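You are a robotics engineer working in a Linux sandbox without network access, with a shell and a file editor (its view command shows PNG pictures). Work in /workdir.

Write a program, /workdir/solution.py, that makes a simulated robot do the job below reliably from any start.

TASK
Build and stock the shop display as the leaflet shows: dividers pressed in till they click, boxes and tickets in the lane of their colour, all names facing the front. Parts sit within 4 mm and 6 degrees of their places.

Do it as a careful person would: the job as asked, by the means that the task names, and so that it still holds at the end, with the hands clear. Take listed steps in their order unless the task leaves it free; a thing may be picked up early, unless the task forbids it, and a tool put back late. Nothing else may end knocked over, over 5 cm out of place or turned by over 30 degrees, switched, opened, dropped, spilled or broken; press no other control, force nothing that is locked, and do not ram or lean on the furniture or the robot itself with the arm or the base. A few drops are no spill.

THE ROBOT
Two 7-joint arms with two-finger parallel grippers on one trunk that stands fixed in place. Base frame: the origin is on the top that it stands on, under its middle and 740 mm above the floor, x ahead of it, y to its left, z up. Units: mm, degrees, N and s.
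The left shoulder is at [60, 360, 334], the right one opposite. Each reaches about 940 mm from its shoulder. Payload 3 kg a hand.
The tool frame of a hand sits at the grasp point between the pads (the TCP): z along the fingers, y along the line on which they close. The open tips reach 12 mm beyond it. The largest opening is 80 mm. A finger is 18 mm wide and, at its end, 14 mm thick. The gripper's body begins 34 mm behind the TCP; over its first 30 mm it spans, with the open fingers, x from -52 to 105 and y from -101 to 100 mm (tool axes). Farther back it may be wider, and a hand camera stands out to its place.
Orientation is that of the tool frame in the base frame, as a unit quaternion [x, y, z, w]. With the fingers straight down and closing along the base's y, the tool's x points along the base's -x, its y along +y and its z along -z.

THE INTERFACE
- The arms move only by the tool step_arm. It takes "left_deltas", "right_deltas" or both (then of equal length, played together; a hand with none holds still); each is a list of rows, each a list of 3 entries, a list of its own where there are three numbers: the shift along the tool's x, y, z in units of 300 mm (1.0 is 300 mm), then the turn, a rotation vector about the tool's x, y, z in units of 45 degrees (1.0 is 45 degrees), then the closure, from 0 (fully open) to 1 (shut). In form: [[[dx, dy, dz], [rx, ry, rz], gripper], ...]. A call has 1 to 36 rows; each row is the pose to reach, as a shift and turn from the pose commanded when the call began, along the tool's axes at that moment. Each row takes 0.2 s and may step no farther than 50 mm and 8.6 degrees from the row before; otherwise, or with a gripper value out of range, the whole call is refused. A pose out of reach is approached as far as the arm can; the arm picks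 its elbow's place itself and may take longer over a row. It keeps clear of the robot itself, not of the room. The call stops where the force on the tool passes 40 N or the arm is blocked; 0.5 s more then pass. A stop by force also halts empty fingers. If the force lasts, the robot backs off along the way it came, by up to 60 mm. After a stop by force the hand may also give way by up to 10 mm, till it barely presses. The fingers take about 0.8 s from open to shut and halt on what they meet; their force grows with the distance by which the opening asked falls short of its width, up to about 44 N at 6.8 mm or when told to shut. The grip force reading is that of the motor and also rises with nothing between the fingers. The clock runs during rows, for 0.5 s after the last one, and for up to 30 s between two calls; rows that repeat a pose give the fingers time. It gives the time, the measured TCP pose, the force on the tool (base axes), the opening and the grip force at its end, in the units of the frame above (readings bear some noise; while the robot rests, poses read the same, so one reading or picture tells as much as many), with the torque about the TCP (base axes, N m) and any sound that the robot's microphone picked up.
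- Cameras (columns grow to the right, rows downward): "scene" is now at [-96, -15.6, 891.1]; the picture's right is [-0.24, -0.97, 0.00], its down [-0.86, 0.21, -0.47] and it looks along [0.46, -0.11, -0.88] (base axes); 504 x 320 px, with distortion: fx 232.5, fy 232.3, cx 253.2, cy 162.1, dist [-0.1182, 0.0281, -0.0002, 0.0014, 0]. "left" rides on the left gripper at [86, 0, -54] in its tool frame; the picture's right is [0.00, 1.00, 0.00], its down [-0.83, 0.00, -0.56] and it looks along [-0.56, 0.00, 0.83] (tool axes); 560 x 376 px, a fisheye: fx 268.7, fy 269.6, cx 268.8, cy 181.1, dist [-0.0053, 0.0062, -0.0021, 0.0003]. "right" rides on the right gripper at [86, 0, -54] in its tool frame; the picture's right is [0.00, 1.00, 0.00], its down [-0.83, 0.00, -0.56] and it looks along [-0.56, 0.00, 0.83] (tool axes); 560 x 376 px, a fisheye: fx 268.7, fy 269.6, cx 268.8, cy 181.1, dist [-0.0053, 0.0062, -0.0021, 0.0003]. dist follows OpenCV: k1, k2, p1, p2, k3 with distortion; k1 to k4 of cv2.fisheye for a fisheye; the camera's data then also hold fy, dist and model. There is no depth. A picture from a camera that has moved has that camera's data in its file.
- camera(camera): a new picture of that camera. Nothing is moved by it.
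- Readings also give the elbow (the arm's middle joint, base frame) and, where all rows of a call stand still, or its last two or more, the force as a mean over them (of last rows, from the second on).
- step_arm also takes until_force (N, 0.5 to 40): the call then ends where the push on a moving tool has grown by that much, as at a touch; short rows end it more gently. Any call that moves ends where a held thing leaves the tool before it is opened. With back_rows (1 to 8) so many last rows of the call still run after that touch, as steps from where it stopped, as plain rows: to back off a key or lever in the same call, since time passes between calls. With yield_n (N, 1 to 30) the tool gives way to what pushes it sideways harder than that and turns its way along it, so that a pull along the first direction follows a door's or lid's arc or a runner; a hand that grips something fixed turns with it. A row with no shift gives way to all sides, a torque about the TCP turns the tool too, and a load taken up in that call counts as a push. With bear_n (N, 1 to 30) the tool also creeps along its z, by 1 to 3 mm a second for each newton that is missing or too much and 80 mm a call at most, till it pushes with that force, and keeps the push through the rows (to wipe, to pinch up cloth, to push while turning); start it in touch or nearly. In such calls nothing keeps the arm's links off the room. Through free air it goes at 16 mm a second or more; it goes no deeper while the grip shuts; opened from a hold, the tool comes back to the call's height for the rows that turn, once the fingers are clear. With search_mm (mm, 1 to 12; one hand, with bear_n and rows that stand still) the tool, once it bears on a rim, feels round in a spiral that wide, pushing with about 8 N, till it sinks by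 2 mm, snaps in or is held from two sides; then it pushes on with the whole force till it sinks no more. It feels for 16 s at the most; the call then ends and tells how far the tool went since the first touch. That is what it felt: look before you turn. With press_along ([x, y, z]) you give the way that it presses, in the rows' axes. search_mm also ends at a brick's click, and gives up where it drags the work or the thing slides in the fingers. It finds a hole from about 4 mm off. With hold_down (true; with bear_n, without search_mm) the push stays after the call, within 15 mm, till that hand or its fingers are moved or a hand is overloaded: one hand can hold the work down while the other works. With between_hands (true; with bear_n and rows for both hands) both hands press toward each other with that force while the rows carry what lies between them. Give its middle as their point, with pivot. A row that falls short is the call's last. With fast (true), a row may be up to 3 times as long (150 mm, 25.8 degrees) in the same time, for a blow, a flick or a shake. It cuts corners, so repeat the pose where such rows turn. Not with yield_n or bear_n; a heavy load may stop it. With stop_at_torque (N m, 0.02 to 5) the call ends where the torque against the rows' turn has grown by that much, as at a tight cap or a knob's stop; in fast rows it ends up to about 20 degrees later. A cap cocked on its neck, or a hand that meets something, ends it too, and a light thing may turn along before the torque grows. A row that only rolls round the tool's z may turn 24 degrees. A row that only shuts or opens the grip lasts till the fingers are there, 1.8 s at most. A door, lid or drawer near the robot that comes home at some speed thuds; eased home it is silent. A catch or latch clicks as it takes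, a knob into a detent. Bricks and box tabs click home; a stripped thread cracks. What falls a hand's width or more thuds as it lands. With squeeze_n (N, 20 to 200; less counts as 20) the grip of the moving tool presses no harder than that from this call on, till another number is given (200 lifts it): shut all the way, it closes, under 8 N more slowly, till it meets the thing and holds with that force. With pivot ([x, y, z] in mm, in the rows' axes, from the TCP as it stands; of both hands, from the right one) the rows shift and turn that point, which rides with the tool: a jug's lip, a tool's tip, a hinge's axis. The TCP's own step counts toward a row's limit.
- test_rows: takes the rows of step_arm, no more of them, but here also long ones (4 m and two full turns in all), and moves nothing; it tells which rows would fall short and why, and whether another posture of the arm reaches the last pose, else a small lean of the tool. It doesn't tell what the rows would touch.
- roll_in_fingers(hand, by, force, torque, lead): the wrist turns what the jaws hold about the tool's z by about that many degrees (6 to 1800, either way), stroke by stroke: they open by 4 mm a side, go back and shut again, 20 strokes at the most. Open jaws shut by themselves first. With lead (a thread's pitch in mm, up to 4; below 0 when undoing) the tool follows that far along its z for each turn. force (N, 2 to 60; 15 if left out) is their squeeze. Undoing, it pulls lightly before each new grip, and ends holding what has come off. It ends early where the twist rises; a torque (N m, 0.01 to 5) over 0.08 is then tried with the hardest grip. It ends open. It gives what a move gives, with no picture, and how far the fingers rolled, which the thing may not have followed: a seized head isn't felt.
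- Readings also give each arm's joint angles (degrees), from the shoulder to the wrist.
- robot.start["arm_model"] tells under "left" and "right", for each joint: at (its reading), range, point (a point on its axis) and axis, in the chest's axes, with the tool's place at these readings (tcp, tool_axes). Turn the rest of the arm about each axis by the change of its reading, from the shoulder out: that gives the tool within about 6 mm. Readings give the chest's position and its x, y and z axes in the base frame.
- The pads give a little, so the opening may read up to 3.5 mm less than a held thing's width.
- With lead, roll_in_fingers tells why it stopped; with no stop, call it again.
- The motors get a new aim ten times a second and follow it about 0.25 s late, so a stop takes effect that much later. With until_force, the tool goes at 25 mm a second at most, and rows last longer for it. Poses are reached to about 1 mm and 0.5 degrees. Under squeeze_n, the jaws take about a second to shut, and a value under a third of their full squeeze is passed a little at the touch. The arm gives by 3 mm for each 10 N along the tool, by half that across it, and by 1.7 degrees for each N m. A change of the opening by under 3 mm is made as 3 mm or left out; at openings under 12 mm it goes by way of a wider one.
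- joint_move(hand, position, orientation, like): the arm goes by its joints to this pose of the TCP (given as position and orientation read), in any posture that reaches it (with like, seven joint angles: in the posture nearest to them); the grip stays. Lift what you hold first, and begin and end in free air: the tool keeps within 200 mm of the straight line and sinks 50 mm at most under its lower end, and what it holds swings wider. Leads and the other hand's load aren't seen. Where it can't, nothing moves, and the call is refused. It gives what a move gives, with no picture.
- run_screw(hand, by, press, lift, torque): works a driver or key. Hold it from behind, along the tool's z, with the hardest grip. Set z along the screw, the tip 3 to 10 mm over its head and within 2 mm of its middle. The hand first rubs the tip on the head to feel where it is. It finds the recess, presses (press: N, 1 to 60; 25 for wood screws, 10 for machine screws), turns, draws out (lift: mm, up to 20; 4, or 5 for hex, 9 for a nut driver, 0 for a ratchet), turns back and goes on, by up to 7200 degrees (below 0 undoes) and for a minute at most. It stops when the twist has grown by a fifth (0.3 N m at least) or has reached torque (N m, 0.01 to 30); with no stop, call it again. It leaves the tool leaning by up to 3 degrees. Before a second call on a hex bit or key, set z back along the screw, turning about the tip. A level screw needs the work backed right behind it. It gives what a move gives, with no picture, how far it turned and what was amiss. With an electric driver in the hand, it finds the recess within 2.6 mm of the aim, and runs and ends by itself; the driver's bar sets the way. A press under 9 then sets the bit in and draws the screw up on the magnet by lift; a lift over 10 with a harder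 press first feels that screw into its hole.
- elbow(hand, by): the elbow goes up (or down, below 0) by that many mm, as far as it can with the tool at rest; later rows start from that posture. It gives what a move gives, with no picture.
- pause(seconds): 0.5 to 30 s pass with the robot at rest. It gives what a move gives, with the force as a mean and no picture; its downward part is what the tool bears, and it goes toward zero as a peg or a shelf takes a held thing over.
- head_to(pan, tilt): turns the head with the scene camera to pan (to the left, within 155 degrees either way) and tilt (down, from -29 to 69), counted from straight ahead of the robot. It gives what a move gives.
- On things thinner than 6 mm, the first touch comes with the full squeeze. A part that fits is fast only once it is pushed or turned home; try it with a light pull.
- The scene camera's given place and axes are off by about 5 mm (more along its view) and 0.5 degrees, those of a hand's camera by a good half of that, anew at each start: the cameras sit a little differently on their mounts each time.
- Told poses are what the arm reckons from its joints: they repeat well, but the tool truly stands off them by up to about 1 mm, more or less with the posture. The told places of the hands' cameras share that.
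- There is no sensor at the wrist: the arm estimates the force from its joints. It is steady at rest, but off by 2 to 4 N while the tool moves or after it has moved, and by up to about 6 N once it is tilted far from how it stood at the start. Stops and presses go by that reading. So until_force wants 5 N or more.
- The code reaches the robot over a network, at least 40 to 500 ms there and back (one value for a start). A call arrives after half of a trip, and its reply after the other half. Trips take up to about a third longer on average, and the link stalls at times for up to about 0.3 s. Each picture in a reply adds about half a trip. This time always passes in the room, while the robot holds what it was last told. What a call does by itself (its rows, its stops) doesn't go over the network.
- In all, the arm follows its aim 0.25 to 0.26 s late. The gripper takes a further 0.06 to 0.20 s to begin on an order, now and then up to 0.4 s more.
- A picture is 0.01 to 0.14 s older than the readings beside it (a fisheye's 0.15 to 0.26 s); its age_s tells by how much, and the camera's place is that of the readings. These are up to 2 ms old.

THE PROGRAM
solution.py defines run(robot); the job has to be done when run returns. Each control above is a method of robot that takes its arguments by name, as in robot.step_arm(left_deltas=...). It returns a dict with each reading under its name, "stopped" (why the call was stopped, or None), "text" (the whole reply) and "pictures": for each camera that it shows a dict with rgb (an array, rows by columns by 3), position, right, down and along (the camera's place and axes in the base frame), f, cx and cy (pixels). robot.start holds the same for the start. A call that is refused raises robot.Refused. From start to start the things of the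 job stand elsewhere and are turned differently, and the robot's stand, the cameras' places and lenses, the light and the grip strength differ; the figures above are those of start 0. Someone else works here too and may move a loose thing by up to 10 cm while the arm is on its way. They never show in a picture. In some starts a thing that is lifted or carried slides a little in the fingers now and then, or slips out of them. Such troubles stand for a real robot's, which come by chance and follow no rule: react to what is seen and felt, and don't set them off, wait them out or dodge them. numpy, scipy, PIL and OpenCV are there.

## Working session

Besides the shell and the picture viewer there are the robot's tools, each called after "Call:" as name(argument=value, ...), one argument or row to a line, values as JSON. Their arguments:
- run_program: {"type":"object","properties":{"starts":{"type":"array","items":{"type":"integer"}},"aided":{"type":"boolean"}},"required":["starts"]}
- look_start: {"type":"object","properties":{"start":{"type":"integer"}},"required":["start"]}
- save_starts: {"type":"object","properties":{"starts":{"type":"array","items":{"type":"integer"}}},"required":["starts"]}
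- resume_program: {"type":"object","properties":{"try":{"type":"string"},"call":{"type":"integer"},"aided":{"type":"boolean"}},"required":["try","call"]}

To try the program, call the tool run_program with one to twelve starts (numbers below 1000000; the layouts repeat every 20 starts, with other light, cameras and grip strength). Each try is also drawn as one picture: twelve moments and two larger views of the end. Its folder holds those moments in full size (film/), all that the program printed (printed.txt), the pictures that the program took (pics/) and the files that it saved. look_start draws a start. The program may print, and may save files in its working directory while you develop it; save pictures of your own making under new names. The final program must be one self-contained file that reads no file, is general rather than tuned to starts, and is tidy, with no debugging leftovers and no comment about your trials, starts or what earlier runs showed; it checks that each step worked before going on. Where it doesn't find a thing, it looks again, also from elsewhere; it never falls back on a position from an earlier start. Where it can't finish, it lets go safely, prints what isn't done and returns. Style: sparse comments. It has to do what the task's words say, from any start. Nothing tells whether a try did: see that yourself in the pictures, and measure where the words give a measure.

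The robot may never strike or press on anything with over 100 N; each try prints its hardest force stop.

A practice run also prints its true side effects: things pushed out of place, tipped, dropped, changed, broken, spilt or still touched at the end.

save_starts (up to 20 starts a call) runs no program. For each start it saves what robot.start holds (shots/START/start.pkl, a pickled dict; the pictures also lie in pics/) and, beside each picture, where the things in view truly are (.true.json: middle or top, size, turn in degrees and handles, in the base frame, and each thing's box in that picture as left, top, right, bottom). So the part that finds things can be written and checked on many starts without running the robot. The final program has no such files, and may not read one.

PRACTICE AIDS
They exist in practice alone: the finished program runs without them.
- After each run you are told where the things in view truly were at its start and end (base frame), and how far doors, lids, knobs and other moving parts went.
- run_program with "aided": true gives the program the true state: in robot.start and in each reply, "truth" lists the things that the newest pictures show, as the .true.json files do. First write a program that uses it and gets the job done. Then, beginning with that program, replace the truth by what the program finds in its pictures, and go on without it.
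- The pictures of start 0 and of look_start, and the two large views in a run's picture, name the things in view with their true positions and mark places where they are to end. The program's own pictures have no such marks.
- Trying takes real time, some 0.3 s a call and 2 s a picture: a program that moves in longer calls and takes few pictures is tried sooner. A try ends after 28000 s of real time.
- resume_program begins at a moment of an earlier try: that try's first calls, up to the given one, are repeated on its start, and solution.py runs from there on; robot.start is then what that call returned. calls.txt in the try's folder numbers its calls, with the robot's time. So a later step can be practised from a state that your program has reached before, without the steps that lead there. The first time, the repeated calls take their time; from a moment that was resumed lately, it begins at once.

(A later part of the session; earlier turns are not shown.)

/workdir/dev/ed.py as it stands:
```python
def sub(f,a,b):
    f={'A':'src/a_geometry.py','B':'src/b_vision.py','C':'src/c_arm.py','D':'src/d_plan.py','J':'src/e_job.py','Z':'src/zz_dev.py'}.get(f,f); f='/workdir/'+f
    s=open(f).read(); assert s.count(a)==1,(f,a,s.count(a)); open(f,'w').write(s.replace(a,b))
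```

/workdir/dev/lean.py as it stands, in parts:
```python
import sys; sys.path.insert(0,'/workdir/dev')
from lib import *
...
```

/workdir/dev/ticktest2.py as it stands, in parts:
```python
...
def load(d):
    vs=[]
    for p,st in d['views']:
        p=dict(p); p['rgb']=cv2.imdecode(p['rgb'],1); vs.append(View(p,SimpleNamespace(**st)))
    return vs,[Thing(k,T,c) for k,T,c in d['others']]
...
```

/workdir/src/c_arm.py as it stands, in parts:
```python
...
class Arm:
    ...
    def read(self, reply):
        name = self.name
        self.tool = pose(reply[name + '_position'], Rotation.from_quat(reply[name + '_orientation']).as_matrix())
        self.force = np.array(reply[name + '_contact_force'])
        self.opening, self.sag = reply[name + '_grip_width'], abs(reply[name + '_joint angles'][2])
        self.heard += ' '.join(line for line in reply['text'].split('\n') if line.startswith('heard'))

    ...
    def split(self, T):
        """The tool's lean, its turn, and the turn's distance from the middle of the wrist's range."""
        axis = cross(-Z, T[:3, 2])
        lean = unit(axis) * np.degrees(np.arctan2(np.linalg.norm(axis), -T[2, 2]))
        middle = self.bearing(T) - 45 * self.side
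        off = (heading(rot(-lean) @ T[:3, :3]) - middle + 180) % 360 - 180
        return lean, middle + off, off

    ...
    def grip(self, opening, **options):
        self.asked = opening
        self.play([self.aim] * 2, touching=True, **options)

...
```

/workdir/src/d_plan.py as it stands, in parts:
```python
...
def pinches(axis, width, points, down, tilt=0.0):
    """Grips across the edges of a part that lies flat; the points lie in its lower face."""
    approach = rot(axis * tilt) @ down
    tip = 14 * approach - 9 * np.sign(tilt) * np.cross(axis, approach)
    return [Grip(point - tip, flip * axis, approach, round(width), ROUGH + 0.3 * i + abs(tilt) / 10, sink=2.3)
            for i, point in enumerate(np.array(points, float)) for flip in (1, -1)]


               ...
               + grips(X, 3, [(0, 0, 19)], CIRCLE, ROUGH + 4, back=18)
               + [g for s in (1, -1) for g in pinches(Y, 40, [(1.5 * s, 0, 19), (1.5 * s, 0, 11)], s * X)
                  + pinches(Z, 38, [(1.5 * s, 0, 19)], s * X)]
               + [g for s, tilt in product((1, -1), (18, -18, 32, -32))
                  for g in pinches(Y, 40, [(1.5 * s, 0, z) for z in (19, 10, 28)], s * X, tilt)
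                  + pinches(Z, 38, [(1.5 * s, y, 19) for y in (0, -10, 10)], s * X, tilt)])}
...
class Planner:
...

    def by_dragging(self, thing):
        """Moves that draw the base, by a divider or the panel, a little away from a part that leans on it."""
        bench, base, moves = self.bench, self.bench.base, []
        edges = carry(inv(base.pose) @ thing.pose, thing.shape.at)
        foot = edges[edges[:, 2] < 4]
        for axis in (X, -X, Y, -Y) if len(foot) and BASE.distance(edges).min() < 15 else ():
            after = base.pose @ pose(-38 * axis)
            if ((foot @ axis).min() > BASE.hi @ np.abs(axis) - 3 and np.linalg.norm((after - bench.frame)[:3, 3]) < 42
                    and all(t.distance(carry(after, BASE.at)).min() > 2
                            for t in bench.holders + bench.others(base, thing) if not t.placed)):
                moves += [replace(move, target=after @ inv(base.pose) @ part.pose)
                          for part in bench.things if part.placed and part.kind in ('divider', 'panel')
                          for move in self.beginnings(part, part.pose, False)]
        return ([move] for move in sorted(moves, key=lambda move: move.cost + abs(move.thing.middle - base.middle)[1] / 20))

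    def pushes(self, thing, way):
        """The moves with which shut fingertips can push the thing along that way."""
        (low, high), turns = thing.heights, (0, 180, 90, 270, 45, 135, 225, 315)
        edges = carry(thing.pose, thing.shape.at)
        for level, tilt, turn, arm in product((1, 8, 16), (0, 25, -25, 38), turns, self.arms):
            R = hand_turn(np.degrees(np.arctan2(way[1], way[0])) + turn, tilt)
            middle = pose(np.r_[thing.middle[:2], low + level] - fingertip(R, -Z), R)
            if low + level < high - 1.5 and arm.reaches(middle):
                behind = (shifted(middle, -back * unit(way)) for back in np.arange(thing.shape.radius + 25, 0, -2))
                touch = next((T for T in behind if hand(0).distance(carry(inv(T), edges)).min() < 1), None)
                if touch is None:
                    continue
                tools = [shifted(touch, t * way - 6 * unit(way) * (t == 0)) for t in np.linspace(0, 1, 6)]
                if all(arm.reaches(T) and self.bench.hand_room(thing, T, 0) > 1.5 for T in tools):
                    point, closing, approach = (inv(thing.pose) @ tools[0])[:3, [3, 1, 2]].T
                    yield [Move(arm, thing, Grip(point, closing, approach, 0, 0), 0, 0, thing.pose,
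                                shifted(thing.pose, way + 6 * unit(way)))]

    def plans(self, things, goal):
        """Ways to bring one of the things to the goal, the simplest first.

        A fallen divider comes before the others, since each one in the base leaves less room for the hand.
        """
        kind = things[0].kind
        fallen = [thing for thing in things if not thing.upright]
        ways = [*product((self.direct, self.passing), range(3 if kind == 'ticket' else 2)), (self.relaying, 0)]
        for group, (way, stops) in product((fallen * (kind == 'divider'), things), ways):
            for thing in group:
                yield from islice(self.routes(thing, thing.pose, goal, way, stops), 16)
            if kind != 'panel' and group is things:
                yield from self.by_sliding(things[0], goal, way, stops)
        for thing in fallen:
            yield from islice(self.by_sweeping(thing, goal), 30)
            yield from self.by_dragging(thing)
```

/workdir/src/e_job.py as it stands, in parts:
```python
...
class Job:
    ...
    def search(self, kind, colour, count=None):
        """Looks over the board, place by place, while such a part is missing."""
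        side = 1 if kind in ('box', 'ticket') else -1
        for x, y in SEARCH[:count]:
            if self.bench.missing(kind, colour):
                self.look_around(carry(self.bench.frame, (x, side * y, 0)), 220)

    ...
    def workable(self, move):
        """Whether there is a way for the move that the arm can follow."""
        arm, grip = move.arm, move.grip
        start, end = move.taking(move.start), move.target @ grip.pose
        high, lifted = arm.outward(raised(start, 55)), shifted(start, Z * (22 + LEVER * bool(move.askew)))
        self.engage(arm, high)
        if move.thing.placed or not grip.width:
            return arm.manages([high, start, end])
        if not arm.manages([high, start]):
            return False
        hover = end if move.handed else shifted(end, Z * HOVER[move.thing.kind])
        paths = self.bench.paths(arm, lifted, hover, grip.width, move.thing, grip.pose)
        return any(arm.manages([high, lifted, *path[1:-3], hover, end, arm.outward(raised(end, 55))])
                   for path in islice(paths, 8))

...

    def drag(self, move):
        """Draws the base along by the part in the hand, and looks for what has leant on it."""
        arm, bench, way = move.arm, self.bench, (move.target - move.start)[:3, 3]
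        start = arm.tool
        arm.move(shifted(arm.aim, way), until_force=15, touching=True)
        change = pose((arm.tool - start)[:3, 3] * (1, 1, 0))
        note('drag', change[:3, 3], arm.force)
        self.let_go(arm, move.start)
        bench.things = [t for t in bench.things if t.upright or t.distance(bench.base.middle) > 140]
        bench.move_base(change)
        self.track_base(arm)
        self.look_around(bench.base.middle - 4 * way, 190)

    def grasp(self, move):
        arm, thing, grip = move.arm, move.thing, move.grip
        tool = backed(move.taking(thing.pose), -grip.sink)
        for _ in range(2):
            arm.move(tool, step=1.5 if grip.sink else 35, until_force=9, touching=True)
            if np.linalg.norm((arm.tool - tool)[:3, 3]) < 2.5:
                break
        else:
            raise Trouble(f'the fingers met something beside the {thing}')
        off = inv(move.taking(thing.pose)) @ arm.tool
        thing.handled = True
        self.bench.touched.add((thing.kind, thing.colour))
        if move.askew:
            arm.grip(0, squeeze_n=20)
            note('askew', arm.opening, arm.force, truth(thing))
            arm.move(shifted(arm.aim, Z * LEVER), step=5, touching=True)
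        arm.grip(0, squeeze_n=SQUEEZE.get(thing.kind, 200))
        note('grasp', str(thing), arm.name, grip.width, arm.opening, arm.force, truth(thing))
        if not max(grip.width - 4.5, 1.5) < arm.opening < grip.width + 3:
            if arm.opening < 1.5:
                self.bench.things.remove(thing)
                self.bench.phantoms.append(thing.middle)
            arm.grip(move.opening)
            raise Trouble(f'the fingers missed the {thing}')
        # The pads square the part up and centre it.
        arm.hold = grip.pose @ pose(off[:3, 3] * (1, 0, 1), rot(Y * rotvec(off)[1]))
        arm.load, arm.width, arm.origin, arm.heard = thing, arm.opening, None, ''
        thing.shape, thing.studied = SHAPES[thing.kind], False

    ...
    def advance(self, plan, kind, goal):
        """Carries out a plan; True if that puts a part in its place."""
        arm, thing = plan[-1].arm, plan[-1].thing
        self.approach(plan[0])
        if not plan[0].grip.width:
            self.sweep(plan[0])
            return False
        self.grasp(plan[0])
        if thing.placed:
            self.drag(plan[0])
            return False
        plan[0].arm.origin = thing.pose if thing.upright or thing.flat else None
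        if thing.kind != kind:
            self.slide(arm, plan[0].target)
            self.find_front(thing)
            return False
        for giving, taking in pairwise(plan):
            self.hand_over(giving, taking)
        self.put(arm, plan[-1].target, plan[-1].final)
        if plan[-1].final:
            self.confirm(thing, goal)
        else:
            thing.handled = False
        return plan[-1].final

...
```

```bash
cd /workdir && cat > /tmp/e8.py <<'P'
import sys,re; sys.path.insert(0,'/workdir/dev')
from ed import sub
s=open('/workdir/src/d_plan.py').read()
a=s.index('    def by_dragging'); b=s.index('    def pushes')
s=s[:a]+s[b:]
s=s.replace('            yield from self.by_dragging(thing)\n','')
open('/workdir/src/d_plan.py','w').write(s)
s=open('/workdir/src/e_job.py').read()
a=s.index('    def drag(self'); b=s.index('    def grasp(')
s=s[:a]+s[b:]
open('/workdir/src/e_job.py','w').write(s)
sub('J','''        if thing.placed:
            self.drag(plan[0])
            return False
''','')
sub('J','move.thing.placed or not grip.width','not grip.width')
sub('D','''               + [g for s in (1, -1) for g in pinches(Y, 40, [(1.5 * s, 0, 19), (1.5 * s, 0, 11)], s * X)
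                  + pinches(Z, 38, [(1.5 * s, 0, 19)], s * X)]
               + [g for s, tilt in product((1, -1), (18, -18, 32, -32))
''','''               + [g for s, tilt in product((1, -1), (0, 18, -18, 32, -32))
''')
P
python /tmp/e8.py; dev/build.sh; sed -n '/^def pinches/,/^def body/p' src/d_plan.py; sed -n "/'ticket': (grips/,/^# In its/p" src/d_plan.py
```

```text
2166 solution.py
def pinches(axis, width, points, down, tilt=0.0):
    """Grips across the edges of a part that lies flat; the points lie in its lower face."""
    approach = rot(axis * tilt) @ down
    tip = 14 * approach - 9 * np.sign(tilt) * np.cross(axis, approach)
    return [Grip(point - tip, flip * axis, approach, round(width), ROUGH + 0.3 * i + abs(tilt) / 10, sink=2.3)
            for i, point in enumerate(np.array(points, float)) for flip in (1, -1)]


def body_room(shape, grip):
    'ticket': (grips(Y, 40, [(0, 0, 34)], TILTS + (52, -52), ROUGH)
               + grips(Y, 40, [(0, 0, 8)], ROUND, ROUGH + 2, back=7)
               + grips(Y, 40, [(0, 0, 31), (0, 0, 19)], ROUND[:8], ROUGH + 3, back=8)
               + grips(Z, 38, [(0, 12, 19), (0, -12, 19)], ROUND[:10], ROUGH + 4, back=8, up=Y)
               + grips(X, 3, [(0, 0, 19)], CIRCLE, ROUGH + 4, back=18)
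               + [g for s, tilt in product((1, -1), (0, 18, -18, 32, -32))
                  for g in pinches(Y, 40, [(1.5 * s, 0, z) for z in (19, 10, 28)], s * X, tilt)
                  + pinches(Z, 38, [(1.5 * s, y, 19) for y in (0, -10, 10)], s * X, tilt)])}
# In its pocket a ticket leaves room for the fingertips only at its top: it drops the last bit.
```

Call:
run_program(
  starts=[253,254,255,256,257,258],
  aided=true,
)

```text
start 253: the program ran to its end; ended at 886 s after 480 calls; force stops 1, the hardest at 40 N; side effects: none; picture: runs/054_start253/film.png
truly, at the start (base frame, mm): front rail middle [390.0, -360.0, 26.0], turned -90.0 degrees; back panel middle [460.0, -360.0, 85.0], turned -90.0 degrees; teal floss box middle [338.0, 250.0, 45.0], turned -84.0 degrees; teal floss box middle [438.0, 80.0, 45.0], turned -100.0 degrees; teal price ticket middle [253.0, 170.0, 28.0], turned -90.0 degrees; orange plaster box middle [338.0, 165.0, 45.0], turned -20.0 degrees; orange plaster box middle [438.0, 250.0, 45.0], turned -90.0 degrees; orange price ticket middle [253.0, 90.0, 28.0], turned -90.0 degrees; purple cotton bud box middle [338.0, 80.0, 45.0], turned -98.0 degrees; purple cotton bud box middle [426.0, 184.0, 45.0], turned -100.0 degrees; purple price ticket middle [253.0, 250.0, 28.0], turned -90.0 degrees; lane divider middle [283.0, -275.0, 42.0], turned -90.0 degrees; lane divider middle [283.0, -331.0, 42.0], turned -90.0 degrees; lane divider middle [283.0, -387.0, 42.0], turned -90.0 degrees; lane divider middle [283.0, -443.0, 42.0], turned -90.0 degrees; display leaflet middle [617.0, 176.0, 133.0], turned -92.0 degrees
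truly, at the end (base frame, mm): front rail middle [308.0, -90.0, 35.0], turned -90.0 degrees; back panel middle [396.0, -90.0, 94.0], turned -90.0 degrees; teal floss box middle [374.0, -37.0, 90.0], turned -90.0 degrees; teal floss box middle [330.0, -36.0, 66.0], turned -90.0 degrees; teal price ticket middle [307.0, -37.0, 41.0], turned -90.0 degrees; orange plaster box middle [329.0, -90.0, 66.0], turned -90.0 degrees; orange plaster box middle [374.0, -91.0, 90.0], turned -90.0 degrees; orange price ticket middle [307.0, -91.0, 41.0], turned -90.0 degrees; purple cotton bud box middle [331.0, -143.0, 66.0], turned -90.0 degrees; purple cotton bud box middle [373.0, -145.0, 90.0], turned -90.0 degrees; purple price ticket middle [308.0, -144.0, 41.0], turned -90.0 degrees; lane divider middle [353.0, -9.0, 51.0], turned -90.0 degrees; lane divider middle [353.0, -63.0, 51.0], turned -90.0 degrees; lane divider middle [353.0, -117.0, 51.0], turned -90.0 degrees; lane divider middle [353.0, -171.0, 51.0], turned -90.0 degrees; display base middle [353.0, -90.0, 34.0], turned -90.0 degrees
The display is built and stocked.

start 254: the program ran to its end; ended at 1182 s after 565 calls; force stops 0; side effects: none; picture: runs/054_start254/film.png
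truly, at the start (base frame, mm): front rail middle [390.0, -360.0, 26.0], turned -90.0 degrees; back panel middle [460.0, -360.0, 85.0], turned -90.0 degrees; teal floss box middle [338.0, 250.0, 45.0], turned -84.0 degrees; teal floss box middle [438.0, 80.0, 45.0], turned -100.0 degrees; teal price ticket middle [253.0, 170.0, 28.0], turned -90.0 degrees; orange plaster box middle [338.0, 165.0, 45.0], turned -20.0 degrees; orange plaster box middle [438.0, 250.0, 45.0], turned -90.0 degrees; orange price ticket middle [253.0, 90.0, 28.0], turned -90.0 degrees; purple cotton bud box middle [338.0, 80.0, 45.0], turned -98.0 degrees; purple cotton bud box middle [455.0, 184.0, 45.0], turned 48.0 degrees; purple price ticket middle [253.0, 250.0, 28.0], turned -90.0 degrees; lane divider middle [283.0, -275.0, 42.0], turned -90.0 degrees; lane divider middle [283.0, -331.0, 42.0], turned -90.0 degrees; lane divider middle [283.0, -387.0, 42.0], turned -90.0 degrees; lane divider middle [283.0, -443.0, 42.0], turned -90.0 degrees; display leaflet middle [615.0, 230.0, 133.0], turned -91.0 degrees
truly, at the end (base frame, mm): front rail middle [307.0, -90.0, 35.0], turned -90.0 degrees; back panel middle [394.0, -90.0, 94.0], turned -90.0 degrees; teal floss box middle [373.0, -36.0, 90.0], turned -90.0 degrees; teal floss box middle [331.0, -36.0, 66.0], turned -90.0 degrees; teal price ticket middle [307.0, -35.0, 41.0], turned -90.0 degrees; orange plaster box middle [331.0, -90.0, 66.0], turned -90.0 degrees; orange plaster box middle [372.0, -89.0, 90.0], turned -90.0 degrees; orange price ticket middle [307.0, -89.0, 41.0], turned -90.0 degrees; purple cotton bud box middle [330.0, -143.0, 66.0], turned -90.0 degrees; purple cotton bud box middle [372.0, -143.0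, 90.0], turned -90.0 degrees; purple price ticket middle [306.0, -144.0, 41.0], turned -90.0 degrees; lane divider middle [352.0, -9.0, 51.0], turned -90.0 degrees; lane divider middle [352.0, -63.0, 51.0], turned -90.0 degrees; lane divider middle [352.0, -117.0, 51.0], turned -90.0 degrees; lane divider middle [352.0, -171.0, 51.0], turned -90.0 degrees; display base middle [352.0, -90.0, 34.0], turned -90.0 degrees
Trouble with the orange box: stopped in row 7 (left hand): the held thing left the tool.
The display is built and stocked.

start 255: the program ran to its end; ended at 1198 s after 573 calls; force stops 0; side effects: none; picture: runs/054_start255/film.png
truly, at the start (base frame, mm): front rail middle [390.0, -410.0, 26.0], turned -90.0 degrees; back panel middle [460.0, -410.0, 85.0], turned -90.0 degrees; teal floss box middle [338.0, 200.0, 45.0], turned -84.0 degrees; teal floss box middle [435.0, 47.0, 45.0], turned 74.0 degrees; teal price ticket middle [253.0, 120.0, 28.0], turned -90.0 degrees; orange plaster box middle [338.0, 129.0, 45.0], turned -139.0 degrees; orange plaster box middle [438.0, 200.0, 45.0], turned -90.0 degrees; orange price ticket middle [253.0, 40.0, 28.0], turned -90.0 degrees; purple cotton bud box middle [338.0, 30.0, 45.0], turned -98.0 degrees; purple cotton bud box middle [438.0, 115.0, 45.0], turned -76.0 degrees; purple price ticket middle [253.0, 200.0, 28.0], turned -90.0 degrees; lane divider middle [283.0, -325.0, 42.0], turned -90.0 degrees; lane divider middle [283.0, -381.0, 42.0], turned -90.0 degrees; lane divider middle [283.0, -437.0, 42.0], turned -90.0 degrees; lane divider middle [283.0, -493.0, 42.0], turned -90.0 degrees; display leaflet middle [623.0, 190.0, 133.0], turned -90.0 degrees
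truly, at the end (base frame, mm): front rail middle [308.0, -140.0, 35.0], turned -90.0 degrees; back panel middle [394.0, -140.0, 94.0], turned -90.0 degrees; teal floss box middle [330.0, -86.0, 66.0], turned -91.0 degrees; teal floss box middle [374.0, -87.0, 90.0], turned -90.0 degrees; teal price ticket middle [307.0, -85.0, 41.0], turned -90.0 degrees; orange plaster box middle [330.0, -139.0, 66.0], turned -90.0 degrees; orange plaster box middle [374.0, -140.0, 90.0], turned -91.0 degrees; orange price ticket middle [307.0, -139.0, 41.0], turned -90.0 degrees; purple cotton bud box middle [330.0, -193.0, 66.0], turned -90.0 degrees; purple cotton bud box middle [374.0, -194.0, 90.0], turned -90.0 degrees; purple price ticket middle [307.0, -193.0, 41.0], turned -90.0 degrees; lane divider middle [353.0, -59.0, 51.0], turned -90.0 degrees; lane divider middle [353.0, -113.0, 51.0], turned -90.0 degrees; lane divider middle [353.0, -167.0, 51.0], turned -90.0 degrees; lane divider middle [353.0, -221.0, 51.0], turned -90.0 degrees; display base middle [353.0, -140.0, 34.0], turned -90.0 degrees
Trouble with the teal box: stopped in row 13 (left hand): the held thing left the tool.
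The display is built and stocked.

start 256: the program ran to its end; ended at 843 s after 514 calls; force stops 0; side effects: none; picture: runs/054_start256/film.png
truly, at the start (base frame, mm): front rail middle [367.0, -290.0, 26.0], turned -95.0 degrees; back panel middle [461.0, -310.0, 85.0], turned -90.0 degrees; teal floss box middle [338.0, 300.0, 45.0], turned -84.0 degrees; teal floss box middle [447.0, 138.0, 45.0], turned -51.0 degrees; teal price ticket middle [253.0, 220.0, 28.0], turned -90.0 degrees; orange plaster box middle [338.0, 215.0, 45.0], turned -20.0 degrees; orange plaster box middle [457.0, 284.0, 45.0], turned -128.0 degrees; orange price ticket middle [253.0, 140.0, 28.0], turned -90.0 degrees; purple cotton bud box middle [338.0, 130.0, 45.0], turned -98.0 degrees; purple cotton bud box middle [438.0, 215.0, 45.0], turned -76.0 degrees; purple price ticket middle [253.0, 300.0, 28.0], turned -90.0 degrees; lane divider middle [283.0, -225.0, 42.0], turned -90.0 degrees; lane divider middle [283.0, -281.0, 42.0], turned -90.0 degrees; lane divider middle [283.0, -337.0, 42.0], turned -90.0 degrees; lane divider middle [283.0, -393.0, 42.0], turned -90.0 degrees; display leaflet middle [621.0, 268.0, 133.0], turned -91.0 degrees
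truly, at the end (base frame, mm): front rail middle [308.0, -41.0, 35.0], turned -90.0 degrees; back panel middle [395.0, -41.0, 94.0], turned -90.0 degrees; teal floss box middle [375.0, 13.0, 90.0], turned -90.0 degrees; teal floss box middle [331.0, 12.0, 66.0], turned -91.0 degrees; teal price ticket middle [307.0, 13.0, 41.0], turned -90.0 degrees; orange plaster box middle [331.0, -41.0, 66.0], turned -90.0 degrees; orange plaster box middle [374.0, -41.0, 90.0], turned -90.0 degrees; orange price ticket middle [306.0, -41.0, 41.0], turned -90.0 degrees; purple cotton bud box middle [331.0, -96.0, 66.0], turned -90.0 degrees; purple cotton bud box middle [374.0, -95.0, 90.0], turned -90.0 degrees; purple price ticket middle [308.0, -95.0, 41.0], turned -90.0 degrees; lane divider middle [353.0, 40.0, 51.0], turned -90.0 degrees; lane divider middle [353.0, -14.0, 51.0], turned -90.0 degrees; lane divider middle [353.0, -68.0, 51.0], turned -90.0 degrees; lane divider middle [354.0, -122.0, 51.0], turned -90.0 degrees
The display is built and stocked.

start 257: the program ran to its end; ended at 959 s after 512 calls; force stops 0; side effects: none; picture: runs/054_start257/film.png
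truly, at the start (base frame, mm): front rail middle [364.0, -274.0, 26.0], turned -89.0 degrees; back panel middle [460.0, -260.0, 85.0], turned -90.0 degrees; teal floss box middle [338.0, 350.0, 45.0], turned -84.0 degrees; teal floss box middle [438.0, 180.0, 45.0], turned -100.0 degrees; teal price ticket middle [253.0, 270.0, 28.0], turned -90.0 degrees; orange plaster box middle [338.0, 265.0, 45.0], turned -20.0 degrees; orange plaster box middle [438.0, 350.0, 45.0], turned -90.0 degrees; orange price ticket middle [253.0, 190.0, 28.0], turned -90.0 degrees; purple cotton bud box middle [338.0, 180.0, 45.0], turned -98.0 degrees; purple cotton bud box middle [438.0, 265.0, 45.0], turned -76.0 degrees; purple price ticket middle [253.0, 350.0, 28.0], turned -90.0 degrees; lane divider middle [283.0, -175.0, 42.0], turned -90.0 degrees; lane divider middle [283.0, -231.0, 42.0], turned -90.0 degrees; lane divider middle [283.0, -287.0, 42.0], turned -90.0 degrees; lane divider middle [283.0, -343.0, 42.0], turned -90.0 degrees; display leaflet middle [606.0, 358.0, 133.0], turned -90.0 degrees
truly, at the end (base frame, mm): front rail middle [307.0, 10.0, 35.0], turned -90.0 degrees; back panel middle [394.0, 10.0, 94.0], turned -90.0 degrees; teal floss box middle [374.0, 64.0, 90.0], turned -90.0 degrees; teal floss box middle [330.0, 64.0, 66.0], turned -90.0 degrees; teal price ticket middle [307.0, 64.0, 41.0], turned -90.0 degrees; orange plaster box middle [330.0, 10.0, 66.0], turned -90.0 degrees; orange plaster box middle [372.0, 10.0, 90.0], turned -90.0 degrees; orange price ticket middle [307.0, 9.0, 41.0], turned -90.0 degrees; purple cotton bud box middle [330.0, -44.0, 66.0], turned -91.0 degrees; purple cotton bud box middle [374.0, -44.0,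 90.0], turned -90.0 degrees; purple price ticket middle [306.0, -44.0, 41.0], turned -90.0 degrees; lane divider middle [353.0, 91.0, 51.0], turned -90.0 degrees; lane divider middle [353.0, 37.0, 51.0], turned -90.0 degrees; lane divider middle [353.0, -17.0, 51.0], turned -90.0 degrees; lane divider middle [353.0, -71.0, 51.0], turned -90.0 degrees
The display is built and stocked.

start 258: the program ran to its end; ended at 949 s after 532 calls; force stops 0; side effects: none; picture: runs/054_start258/film.png
truly, at the start (base frame, mm): front rail middle [379.0, -312.0, 26.0], turned 84.0 degrees; back panel middle [410.0, -310.0, 85.0], turned -90.0 degrees; teal floss box middle [288.0, 300.0, 45.0], turned -84.0 degrees; teal floss box middle [388.0, 130.0, 45.0], turned -100.0 degrees; teal price ticket middle [203.0, 220.0, 28.0], turned -90.0 degrees; orange plaster box middle [288.0, 215.0, 45.0], turned -20.0 degrees; orange plaster box middle [406.0, 292.0, 45.0], turned 141.0 degrees; orange price ticket middle [203.0, 140.0, 28.0], turned -90.0 degrees; purple cotton bud box middle [288.0, 130.0, 45.0], turned -98.0 degrees; purple cotton bud box middle [388.0, 215.0, 45.0], turned -76.0 degrees; purple price ticket middle [203.0, 300.0, 28.0], turned -90.0 degrees; lane divider middle [233.0, -225.0, 42.0], turned -90.0 degrees; lane divider middle [233.0, -281.0, 42.0], turned -90.0 degrees; lane divider middle [233.0, -337.0, 42.0], turned -90.0 degrees; lane divider middle [233.0, -393.0, 42.0], turned -90.0 degrees; display leaflet middle [564.0, 228.0, 133.0], turned -92.0 degrees
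truly, at the end (base frame, mm): front rail middle [257.0, -40.0, 35.0], turned -90.0 degrees; back panel middle [345.0, -40.0, 94.0], turned -90.0 degrees; teal floss box middle [323.0, 14.0, 90.0], turned -90.0 degrees; teal floss box middle [280.0, 14.0, 66.0], turned -90.0 degrees; teal price ticket middle [258.0, 14.0, 41.0], turned -90.0 degrees; orange plaster box middle [278.0, -39.0, 66.0], turned -90.0 degrees; orange plaster box middle [322.0, -41.0, 90.0], turned -90.0 degrees; orange price ticket middle [257.0, -40.0, 41.0], turned -90.0 degrees; purple cotton bud box middle [279.0, -94.0, 66.0], turned -91.0 degrees; purple cotton bud box middle [323.0, -94.0, 90.0], turned -90.0 degrees; purple price ticket middle [257.0, -94.0, 41.0], turned -90.0 degrees; lane divider middle [303.0, 41.0, 51.0], turned -90.0 degrees; lane divider middle [303.0, -13.0, 51.0], turned -90.0 degrees; lane divider middle [302.0, -67.0, 51.0], turned -90.0 degrees; lane divider middle [302.0, -121.0, 51.0], turned -90.0 degrees
The display is built and stocked.
```

```bash
cd /workdir && cat > dev/stops.py <<'P'
import sys,glob,pickle,re
for pre in sys.argv[1:]:
  for d in sorted(glob.glob(f'/workdir/runs/{pre}*')):
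    try: L=pickle.load(open(d+'/log.pkl','rb'))
    except Exception: continue
    N=open(d+'/notes.txt').read().split('\n'); n=0
    for i,(name,k,r) in enumerate(L[1:],1):
        m=re.search(r'stops so far: (\d+), the hardest at (\d+)',r.get('text',''))
        if m and int(m[1])>n:
            n=int(m[1]); arm='left' if 'left_deltas' in k else 'right'
            near=[l for l in N if l.startswith(f'[{i}]')]
            print(d.split('/')[-1],i,m[2],arm,r[arm+'_position'],k.get('until_force'),len(k.get(arm+'_deltas',[])),(r['stopped'] or '')[:90],'|',near[0][:80] if near else '')
P
python dev/stops.py 04 05; grep -h "shifted\|aside\|NOT STR\|hop\|closer" runs/054*/notes.txt | cut -c1-200
```

```text
040_start194 168 40 right [311.5, -100.8, 54.7] 7 3 stopped in row 3 (right hand): the force on the tool passed its limit at 40 N (the reading | [168] STOP stopped in row 3 (right hand): the force on the tool passed its limit
041_start197 363 40 right [309.0, 12.3, 96.3] 7 3 stopped in row 1 (right hand): the force on the tool passed its limit at 40 N (the reading | [363] STOP stopped in row 1 (right hand): the force on the tool passed its limit
043_start228 589 40 left [398.0, 315.7, 21.5] 9 2 stopped in row 2 (left hand): the force on the tool passed its limit at 40 N (the readings | [589] STOP stopped in row 2 (left hand): the force on the tool passed its limit 
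043_start228 688 40 left [377.3, 220.8, 21.7] 9 2 stopped in row 2 (left hand): the force on the tool passed its limit at 40 N (the readings | [688] STOP stopped in row 2 (left hand): the force on the tool passed its limit 
044_start229 452 40 right [299.2, 65.6, 71.5] None 2 stopped in row 1 (right hand): the force on the tool passed its limit at 40 N (the reading | [452] STOP stopped in row 1 (right hand): the force on the tool passed its limit
044_start231 166 40 right [251.6, -348.9, 42.0] 7 3 stopped in row 3 (right hand): the force on the tool passed its limit at 40 N (the reading | [166] STOP stopped in row 3 (right hand): the force on the tool passed its limit
045_start235 172 40 right [311.2, -150.0, 55.3] 7 3 stopped in row 3 (right hand): the force on the tool passed its limit at 40 N (the reading | [172] STOP stopped in row 3 (right hand): the force on the tool passed its limit
045_start239 209 40 right [354.0, -209.8, 43.2] 7 3 stopped in row 3 (right hand): the force on the tool passed its limit at 40 N (the reading | [209] STOP stopped in row 3 (right hand): the force on the tool passed its limit
050_start267 161 40 right [360.0, -414.6, 123.0] None 14 stopped in row 14 (right hand): the force on the tool passed its limit at 40 N (the readin | [161] STOP stopped in row 14 (right hand): the force on the tool passed its limi
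050_start267 184 40 right [360.3, -414.5, 123.7] None 17 stopped in row 17 (right hand): the force on the tool passed its limit at 40 N (the readin | [184] STOP stopped in row 17 (right hand): the force on the tool passed its limi
054_start253 178 40 right [311.3, -101.8, 54.4] 7 3 stopped in row 3 (right hand): the force on the tool passed its limit at 40 N (the reading | [178] STOP stopped in row 3 (right hand): the force on the tool passed its limit
[406] hop 0.7
[410] hop -0.7
[188] hop 0.7
[347] closer orange box [0.31 0.15 0.32] [-0.03 -0.02 -1.09] 0.59 423 <err [-0.4  0.5 -1.3] yaw -0 tilt 0>
[203] hop 0.7
[206] hop -0.7
[209] hop 1.4
[213] hop -1.4
[216] hop 2.0999999999999996
[336] hop 0.7
```

Call:
run_program(
  starts=[260,261,262,263,264,265],
  aided=true,
)

```text
start 260: the program ran to its end; ended at 1011 s after 600 calls; force stops 0; side effects: none; picture: runs/055_start260/film.png
truly, at the start (base frame, mm): front rail middle [374.0, -271.0, 26.0], turned 94.0 degrees; back panel middle [410.0, -310.0, 85.0], turned -90.0 degrees; teal floss box middle [288.0, 300.0, 45.0], turned -84.0 degrees; teal floss box middle [388.0, 130.0, 45.0], turned -100.0 degrees; teal price ticket middle [203.0, 220.0, 28.0], turned -90.0 degrees; orange plaster box middle [288.0, 215.0, 45.0], turned -20.0 degrees; orange plaster box middle [388.0, 300.0, 45.0], turned -90.0 degrees; orange price ticket middle [203.0, 140.0, 28.0], turned -90.0 degrees; purple cotton bud box middle [288.0, 130.0, 45.0], turned -98.0 degrees; purple cotton bud box middle [388.0, 215.0, 45.0], turned -76.0 degrees; purple price ticket middle [203.0, 300.0, 28.0], turned -90.0 degrees; lane divider middle [233.0, -225.0, 42.0], turned -90.0 degrees; lane divider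 middle [233.0, -281.0, 42.0], turned -90.0 degrees; lane divider middle [233.0, -337.0, 42.0], turned -90.0 degrees; lane divider middle [233.0, -393.0, 42.0], turned -90.0 degrees; display leaflet middle [564.0, 281.0, 133.0], turned -89.0 degrees
truly, at the end (base frame, mm): front rail middle [258.0, -41.0, 35.0], turned -90.0 degrees; back panel middle [345.0, -40.0, 94.0], turned -90.0 degrees; teal floss box middle [324.0, 14.0, 90.0], turned -90.0 degrees; teal floss box middle [279.0, 14.0, 66.0], turned -91.0 degrees; teal price ticket middle [257.0, 14.0, 41.0], turned -90.0 degrees; orange plaster box middle [280.0, -41.0, 66.0], turned -90.0 degrees; orange plaster box middle [323.0, -40.0, 90.0], turned -90.0 degrees; orange price ticket middle [257.0, -41.0, 41.0], turned -90.0 degrees; purple cotton bud box middle [280.0, -94.0, 66.0], turned -90.0 degrees; purple cotton bud box middle [323.0, -94.0, 90.0], turned -90.0 degrees; purple price ticket middle [258.0, -95.0, 41.0], turned -90.0 degrees; lane divider middle [303.0, 41.0, 51.0], turned -90.0 degrees; lane divider middle [303.0, -13.0, 51.0], turned -90.0 degrees; lane divider middle [303.0, -67.0, 51.0], turned -89.0 degrees; lane divider middle [303.0, -121.0, 51.0], turned -90.0 degrees
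Trouble with the rail: the rail is the other way round.
The display is built and stocked.

start 261: the program ran to its end; ended at 1582 s after 780 calls; force stops 0; side effects: none; picture: runs/055_start261/film.png
truly, at the start (base frame, mm): front rail middle [324.0, -368.0, 26.0], turned 103.0 degrees; back panel middle [410.0, -260.0, 85.0], turned -90.0 degrees; teal floss box middle [288.0, 350.0, 45.0], turned -84.0 degrees; teal floss box middle [388.0, 180.0, 45.0], turned -100.0 degrees; teal price ticket middle [203.0, 270.0, 28.0], turned -90.0 degrees; orange plaster box middle [288.0, 265.0, 45.0], turned -20.0 degrees; orange plaster box middle [388.0, 350.0, 45.0], turned -90.0 degrees; orange price ticket middle [203.0, 190.0, 28.0], turned -90.0 degrees; purple cotton bud box middle [288.0, 180.0, 45.0], turned -98.0 degrees; purple cotton bud box middle [388.0, 265.0, 45.0], turned -76.0 degrees; purple price ticket middle [203.0, 350.0, 28.0], turned -90.0 degrees; lane divider middle [233.0, -175.0, 42.0], turned -90.0 degrees; lane divider middle [233.0, -231.0, 42.0], turned -90.0 degrees; lane divider middle [233.0, -287.0, 42.0], turned -90.0 degrees; lane divider middle [233.0, -343.0, 42.0], turned -90.0 degrees; display leaflet middle [570.0, 303.0, 133.0], turned -91.0 degrees
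truly, at the end (base frame, mm): front rail middle [257.0, 10.0, 35.0], turned -90.0 degrees; back panel middle [345.0, 10.0, 94.0], turned -90.0 degrees; teal floss box middle [323.0, 64.0, 90.0], turned -90.0 degrees; teal floss box middle [281.0, 63.0, 66.0], turned -90.0 degrees; teal price ticket middle [256.0, 64.0, 41.0], turned -90.0 degrees; orange plaster box middle [280.0, 10.0, 66.0], turned -90.0 degrees; orange plaster box middle [323.0, 9.0, 90.0], turned -90.0 degrees; orange price ticket middle [256.0, 10.0, 41.0], turned -90.0 degrees; purple cotton bud box middle [280.0, -45.0, 66.0], turned -90.0 degrees; purple cotton bud box middle [323.0, -44.0, 90.0], turned -90.0 degrees; purple price ticket middle [257.0, -44.0, 41.0], turned -90.0 degrees; lane divider middle [302.0, 91.0, 51.0], turned -90.0 degrees; lane divider middle [302.0, 37.0, 51.0], turned -90.0 degrees; lane divider middle [302.0, -17.0, 51.0], turned -90.0 degrees; lane divider middle [302.0, -71.0, 51.0], turned -90.0 degrees
Trouble with the rail: the rail does not go in.
Trouble with the rail: the rail does not go in.
The display is built and stocked.

start 262: the program ran to its end; ended at 1024 s after 577 calls; force stops 0; side effects: none; picture: runs/055_start262/film.png
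truly, at the start (base frame, mm): front rail middle [466.0, -70.0, 11.0], turned -76.0 degrees; back panel middle [410.0, -310.0, 85.0], turned -90.0 degrees; teal floss box middle [288.0, 300.0, 45.0], turned -84.0 degrees; teal floss box middle [388.0, 130.0, 45.0], turned -100.0 degrees; teal price ticket middle [203.0, 220.0, 28.0], turned -90.0 degrees; orange plaster box middle [288.0, 215.0, 45.0], turned -20.0 degrees; orange plaster box middle [388.0, 300.0, 45.0], turned -90.0 degrees; orange price ticket middle [203.0, 140.0, 28.0], turned -90.0 degrees; purple cotton bud box middle [291.0, 154.0, 45.0], turned 110.0 degrees; purple cotton bud box middle [407.0, 209.0, 45.0], turned 73.0 degrees; purple price ticket middle [203.0, 300.0, 28.0], turned -90.0 degrees; lane divider middle [233.0, -225.0, 42.0], turned -90.0 degrees; lane divider middle [233.0, -281.0, 42.0], turned -90.0 degrees; lane divider middle [233.0, -337.0, 42.0], turned -90.0 degrees; lane divider middle [233.0, -393.0, 42.0], turned -90.0 degrees; display leaflet middle [567.0, 263.0, 133.0], turned -92.0 degrees
truly, at the end (base frame, mm): front rail middle [257.0, -40.0, 35.0], turned -90.0 degrees; back panel middle [346.0, -40.0, 94.0], turned -90.0 degrees; teal floss box middle [324.0, 14.0, 90.0], turned -90.0 degrees; teal floss box middle [280.0, 14.0, 66.0], turned -90.0 degrees; teal price ticket middle [257.0, 14.0, 41.0], turned -90.0 degrees; orange plaster box middle [280.0, -40.0, 66.0], turned -90.0 degrees; orange plaster box middle [323.0, -40.0, 90.0], turned -90.0 degrees; orange price ticket middle [257.0, -40.0, 41.0], turned -90.0 degrees; purple cotton bud box middle [280.0, -94.0, 66.0], turned -90.0 degrees; purple cotton bud box middle [323.0, -95.0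, 90.0], turned -90.0 degrees; purple price ticket middle [256.0, -94.0, 41.0], turned -90.0 degrees; lane divider middle [303.0, 41.0, 51.0], turned -90.0 degrees; lane divider middle [303.0, -13.0, 51.0], turned -90.0 degrees; lane divider middle [303.0, -67.0, 51.0], turned -90.0 degrees; lane divider middle [303.0, -121.0, 51.0], turned -90.0 degrees
Trouble with the teal ticket: stopped in row 21 (right hand): the held thing left the tool.
The display is built and stocked.

start 263: the program ran to its end; ended at 1264 s after 610 calls; force stops 0; side effects: none; picture: runs/055_start263/film.png
truly, at the start (base frame, mm): front rail middle [399.0, -146.0, 26.0], turned 93.0 degrees; back panel middle [411.0, -360.0, 85.0], turned -90.0 degrees; teal floss box middle [288.0, 250.0, 45.0], turned -84.0 degrees; teal floss box middle [388.0, 80.0, 45.0], turned -100.0 degrees; teal price ticket middle [203.0, 170.0, 28.0], turned -90.0 degrees; orange plaster box middle [288.0, 165.0, 45.0], turned -20.0 degrees; orange plaster box middle [388.0, 250.0, 45.0], turned -90.0 degrees; orange price ticket middle [203.0, 90.0, 28.0], turned -90.0 degrees; purple cotton bud box middle [288.0, 80.0, 45.0], turned -98.0 degrees; purple cotton bud box middle [408.0, 177.0, 45.0], turned 172.0 degrees; purple price ticket middle [203.0, 250.0, 28.0], turned -90.0 degrees; lane divider middle [233.0, -275.0, 42.0], turned -90.0 degrees; lane divider middle [233.0, -331.0, 42.0], turned -90.0 degrees; lane divider middle [233.0, -387.0, 42.0], turned -90.0 degrees; lane divider middle [233.0, -443.0, 42.0], turned -90.0 degrees; display leaflet middle [562.0, 252.0, 133.0], turned -89.0 degrees
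truly, at the end (base frame, mm): front rail middle [258.0, -90.0, 35.0], turned -90.0 degrees; back panel middle [346.0, -90.0, 94.0], turned -90.0 degrees; teal floss box middle [323.0, -36.0, 90.0], turned -90.0 degrees; teal floss box middle [280.0, -36.0, 66.0], turned -90.0 degrees; teal price ticket middle [216.0, -54.0, 11.0], turned -88.0 degrees; orange plaster box middle [280.0, -90.0, 66.0], turned -90.0 degrees; orange plaster box middle [323.0, -90.0, 90.0], turned -90.0 degrees; orange price ticket middle [258.0, -90.0, 41.0], turned -90.0 degrees; purple cotton bud box middle [281.0, -144.0, 66.0], turned -90.0 degrees; purple cotton bud box middle [323.0, -143.0, 90.0], turned -90.0 degrees; purple price ticket middle [258.0, -144.0, 41.0], turned -90.0 degrees; lane divider middle [303.0, -9.0, 51.0], turned -90.0 degrees; lane divider middle [303.0, -63.0, 51.0], turned -90.0 degrees; lane divider middle [303.0, -117.0, 51.0], turned -90.0 degrees; lane divider middle [303.0, -171.0, 51.0], turned -90.0 degrees; display base middle [303.0, -90.0, 34.0], turned -90.0 degrees
Trouble with the orange box: stopped in row 3 (left hand): the held thing left the tool.
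Trouble with the teal ticket: stopped in row 18 (right hand): the held thing left the tool.
Trouble with the teal ticket: no hand can get at it.
Trouble with the teal ticket: no hand can get at it.
Trouble with the teal ticket: no hand can get at it.
Stopped: too many attempts with the teal ticket failed.
Not done: teal ticket.

start 264: the program ran to its end; ended at 979 s after 490 calls; force stops 0; side effects: none; picture: runs/055_start264/film.png
truly, at the start (base frame, mm): front rail middle [434.0, -260.0, 26.0], turned -96.0 degrees; back panel middle [460.0, -260.0, 85.0], turned -90.0 degrees; teal floss box middle [338.0, 350.0, 45.0], turned -84.0 degrees; teal floss box middle [438.0, 180.0, 45.0], turned -100.0 degrees; teal price ticket middle [253.0, 270.0, 28.0], turned -90.0 degrees; orange plaster box middle [338.0, 265.0, 45.0], turned -20.0 degrees; orange plaster box middle [455.0, 331.0, 45.0], turned 96.0 degrees; orange price ticket middle [253.0, 190.0, 28.0], turned -90.0 degrees; purple cotton bud box middle [338.0, 180.0, 45.0], turned -98.0 degrees; purple cotton bud box middle [438.0, 265.0, 45.0], turned -76.0 degrees; purple price ticket middle [253.0, 350.0, 28.0], turned -90.0 degrees; lane divider middle [283.0, -175.0, 42.0], turned -90.0 degrees; lane divider middle [283.0, -231.0, 42.0], turned -90.0 degrees; lane divider middle [283.0, -287.0, 42.0], turned -90.0 degrees; lane divider middle [283.0, -343.0, 42.0], turned -90.0 degrees; display leaflet middle [623.0, 340.0, 133.0], turned -90.0 degrees
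truly, at the end (base frame, mm): front rail middle [373.0, -266.0, 17.0], turned -89.0 degrees; back panel middle [463.0, -129.0, 85.0], turned -90.0 degrees; teal floss box middle [339.0, 350.0, 45.0], turned -84.0 degrees; teal floss box middle [440.0, 181.0, 45.0], turned -100.0 degrees; teal price ticket middle [254.0, 269.0, 28.0], turned -90.0 degrees; orange plaster box middle [339.0, 265.0, 45.0], turned -20.0 degrees; orange plaster box middle [456.0, 331.0, 45.0], turned 96.0 degrees; orange price ticket middle [255.0, 189.0, 28.0], turned -89.0 degrees; purple cotton bud box middle [340.0, 180.0, 45.0], turned -98.0 degrees; purple cotton bud box middle [439.0, 265.0, 45.0], turned -76.0 degrees; purple price ticket middle [254.0, 349.0, 28.0], turned -90.0 degrees; lane divider middle [355.0, 91.0, 51.0], turned -90.0 degrees; lane divider middle [356.0, 37.0, 51.0], turned -90.0 degrees; lane divider middle [356.0, -17.0, 51.0], turned -90.0 degrees; lane divider middle [356.0, -71.0, 51.0], turned -90.0 degrees
Trouble with the rail: the rail is the other way round.
Trouble with the rail: the rail is the other way round.
Trouble with the rail: stopped in row 8 (right hand): the held thing left the tool.
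Trouble with the rail: the fingers met something beside the rail.
Trouble with the rail: the fingers met something beside the rail.
Trouble with the rail: the fingers met something beside the rail.
Trouble with the rail: the fingers met something beside the rail.
Stopped: too many attempts with the rail failed.
Not done: rail, purple box, orange box, teal box, purple box, orange box, teal box, panel, orange ticket, teal ticket, purple ticket.

start 265: the program ran to its end; ended at 1436 s after 748 calls; force stops 0; side effects: none; picture: runs/055_start265/film.png
truly, at the start (base frame, mm): front rail middle [376.0, -248.0, 26.0], turned -82.0 degrees; back panel middle [411.0, -310.0, 85.0], turned -90.0 degrees; teal floss box middle [288.0, 300.0, 45.0], turned -84.0 degrees; teal floss box middle [368.0, 143.0, 45.0], turned -80.0 degrees; teal price ticket middle [203.0, 220.0, 28.0], turned -90.0 degrees; orange plaster box middle [288.0, 215.0, 45.0], turned -20.0 degrees; orange plaster box middle [388.0, 300.0, 45.0], turned -90.0 degrees; orange price ticket middle [203.0, 140.0, 28.0], turned -90.0 degrees; purple cotton bud box middle [288.0, 130.0, 45.0], turned -98.0 degrees; purple cotton bud box middle [388.0, 215.0, 45.0], turned -76.0 degrees; purple price ticket middle [203.0, 300.0, 28.0], turned -90.0 degrees; lane divider middle [233.0, -225.0, 42.0], turned -90.0 degrees; lane divider middle [233.0, -281.0, 42.0], turned -90.0 degrees; lane divider middle [233.0, -337.0, 42.0], turned -90.0 degrees; lane divider middle [233.0, -393.0, 42.0], turned -90.0 degrees; display leaflet middle [559.0, 288.0, 133.0], turned -89.0 degrees
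truly, at the end (base frame, mm): front rail middle [257.0, -40.0, 35.0], turned -90.0 degrees; back panel middle [345.0, -39.0, 94.0], turned -90.0 degrees; teal floss box middle [324.0, 14.0, 90.0], turned -90.0 degrees; teal floss box middle [281.0, 14.0, 66.0], turned -90.0 degrees; teal price ticket middle [257.0, 14.0, 41.0], turned -90.0 degrees; orange plaster box middle [281.0, -40.0, 66.0], turned -90.0 degrees; orange plaster box middle [324.0, -41.0, 90.0], turned -90.0 degrees; orange price ticket middle [257.0, -40.0, 41.0], turned -90.0 degrees; purple cotton bud box middle [281.0, -95.0, 66.0], turned -90.0 degrees; purple cotton bud box middle [324.0, -95.0, 90.0], turned -90.0 degrees; purple price ticket middle [257.0, -94.0, 41.0], turned -90.0 degrees; lane divider middle [303.0, 41.0, 51.0], turned -90.0 degrees; lane divider middle [303.0, -13.0, 51.0], turned -90.0 degrees; lane divider middle [303.0, -67.0, 51.0], turned -90.0 degrees; lane divider middle [303.0, -121.0, 51.0], turned -90.0 degrees
Trouble with the teal ticket: stopped in row 11 (right hand): the held thing left the tool.
Trouble with the purple ticket: the purple ticket does not go in.
Trouble with the purple ticket: no hand can get at it.
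The display is built and stocked.
```

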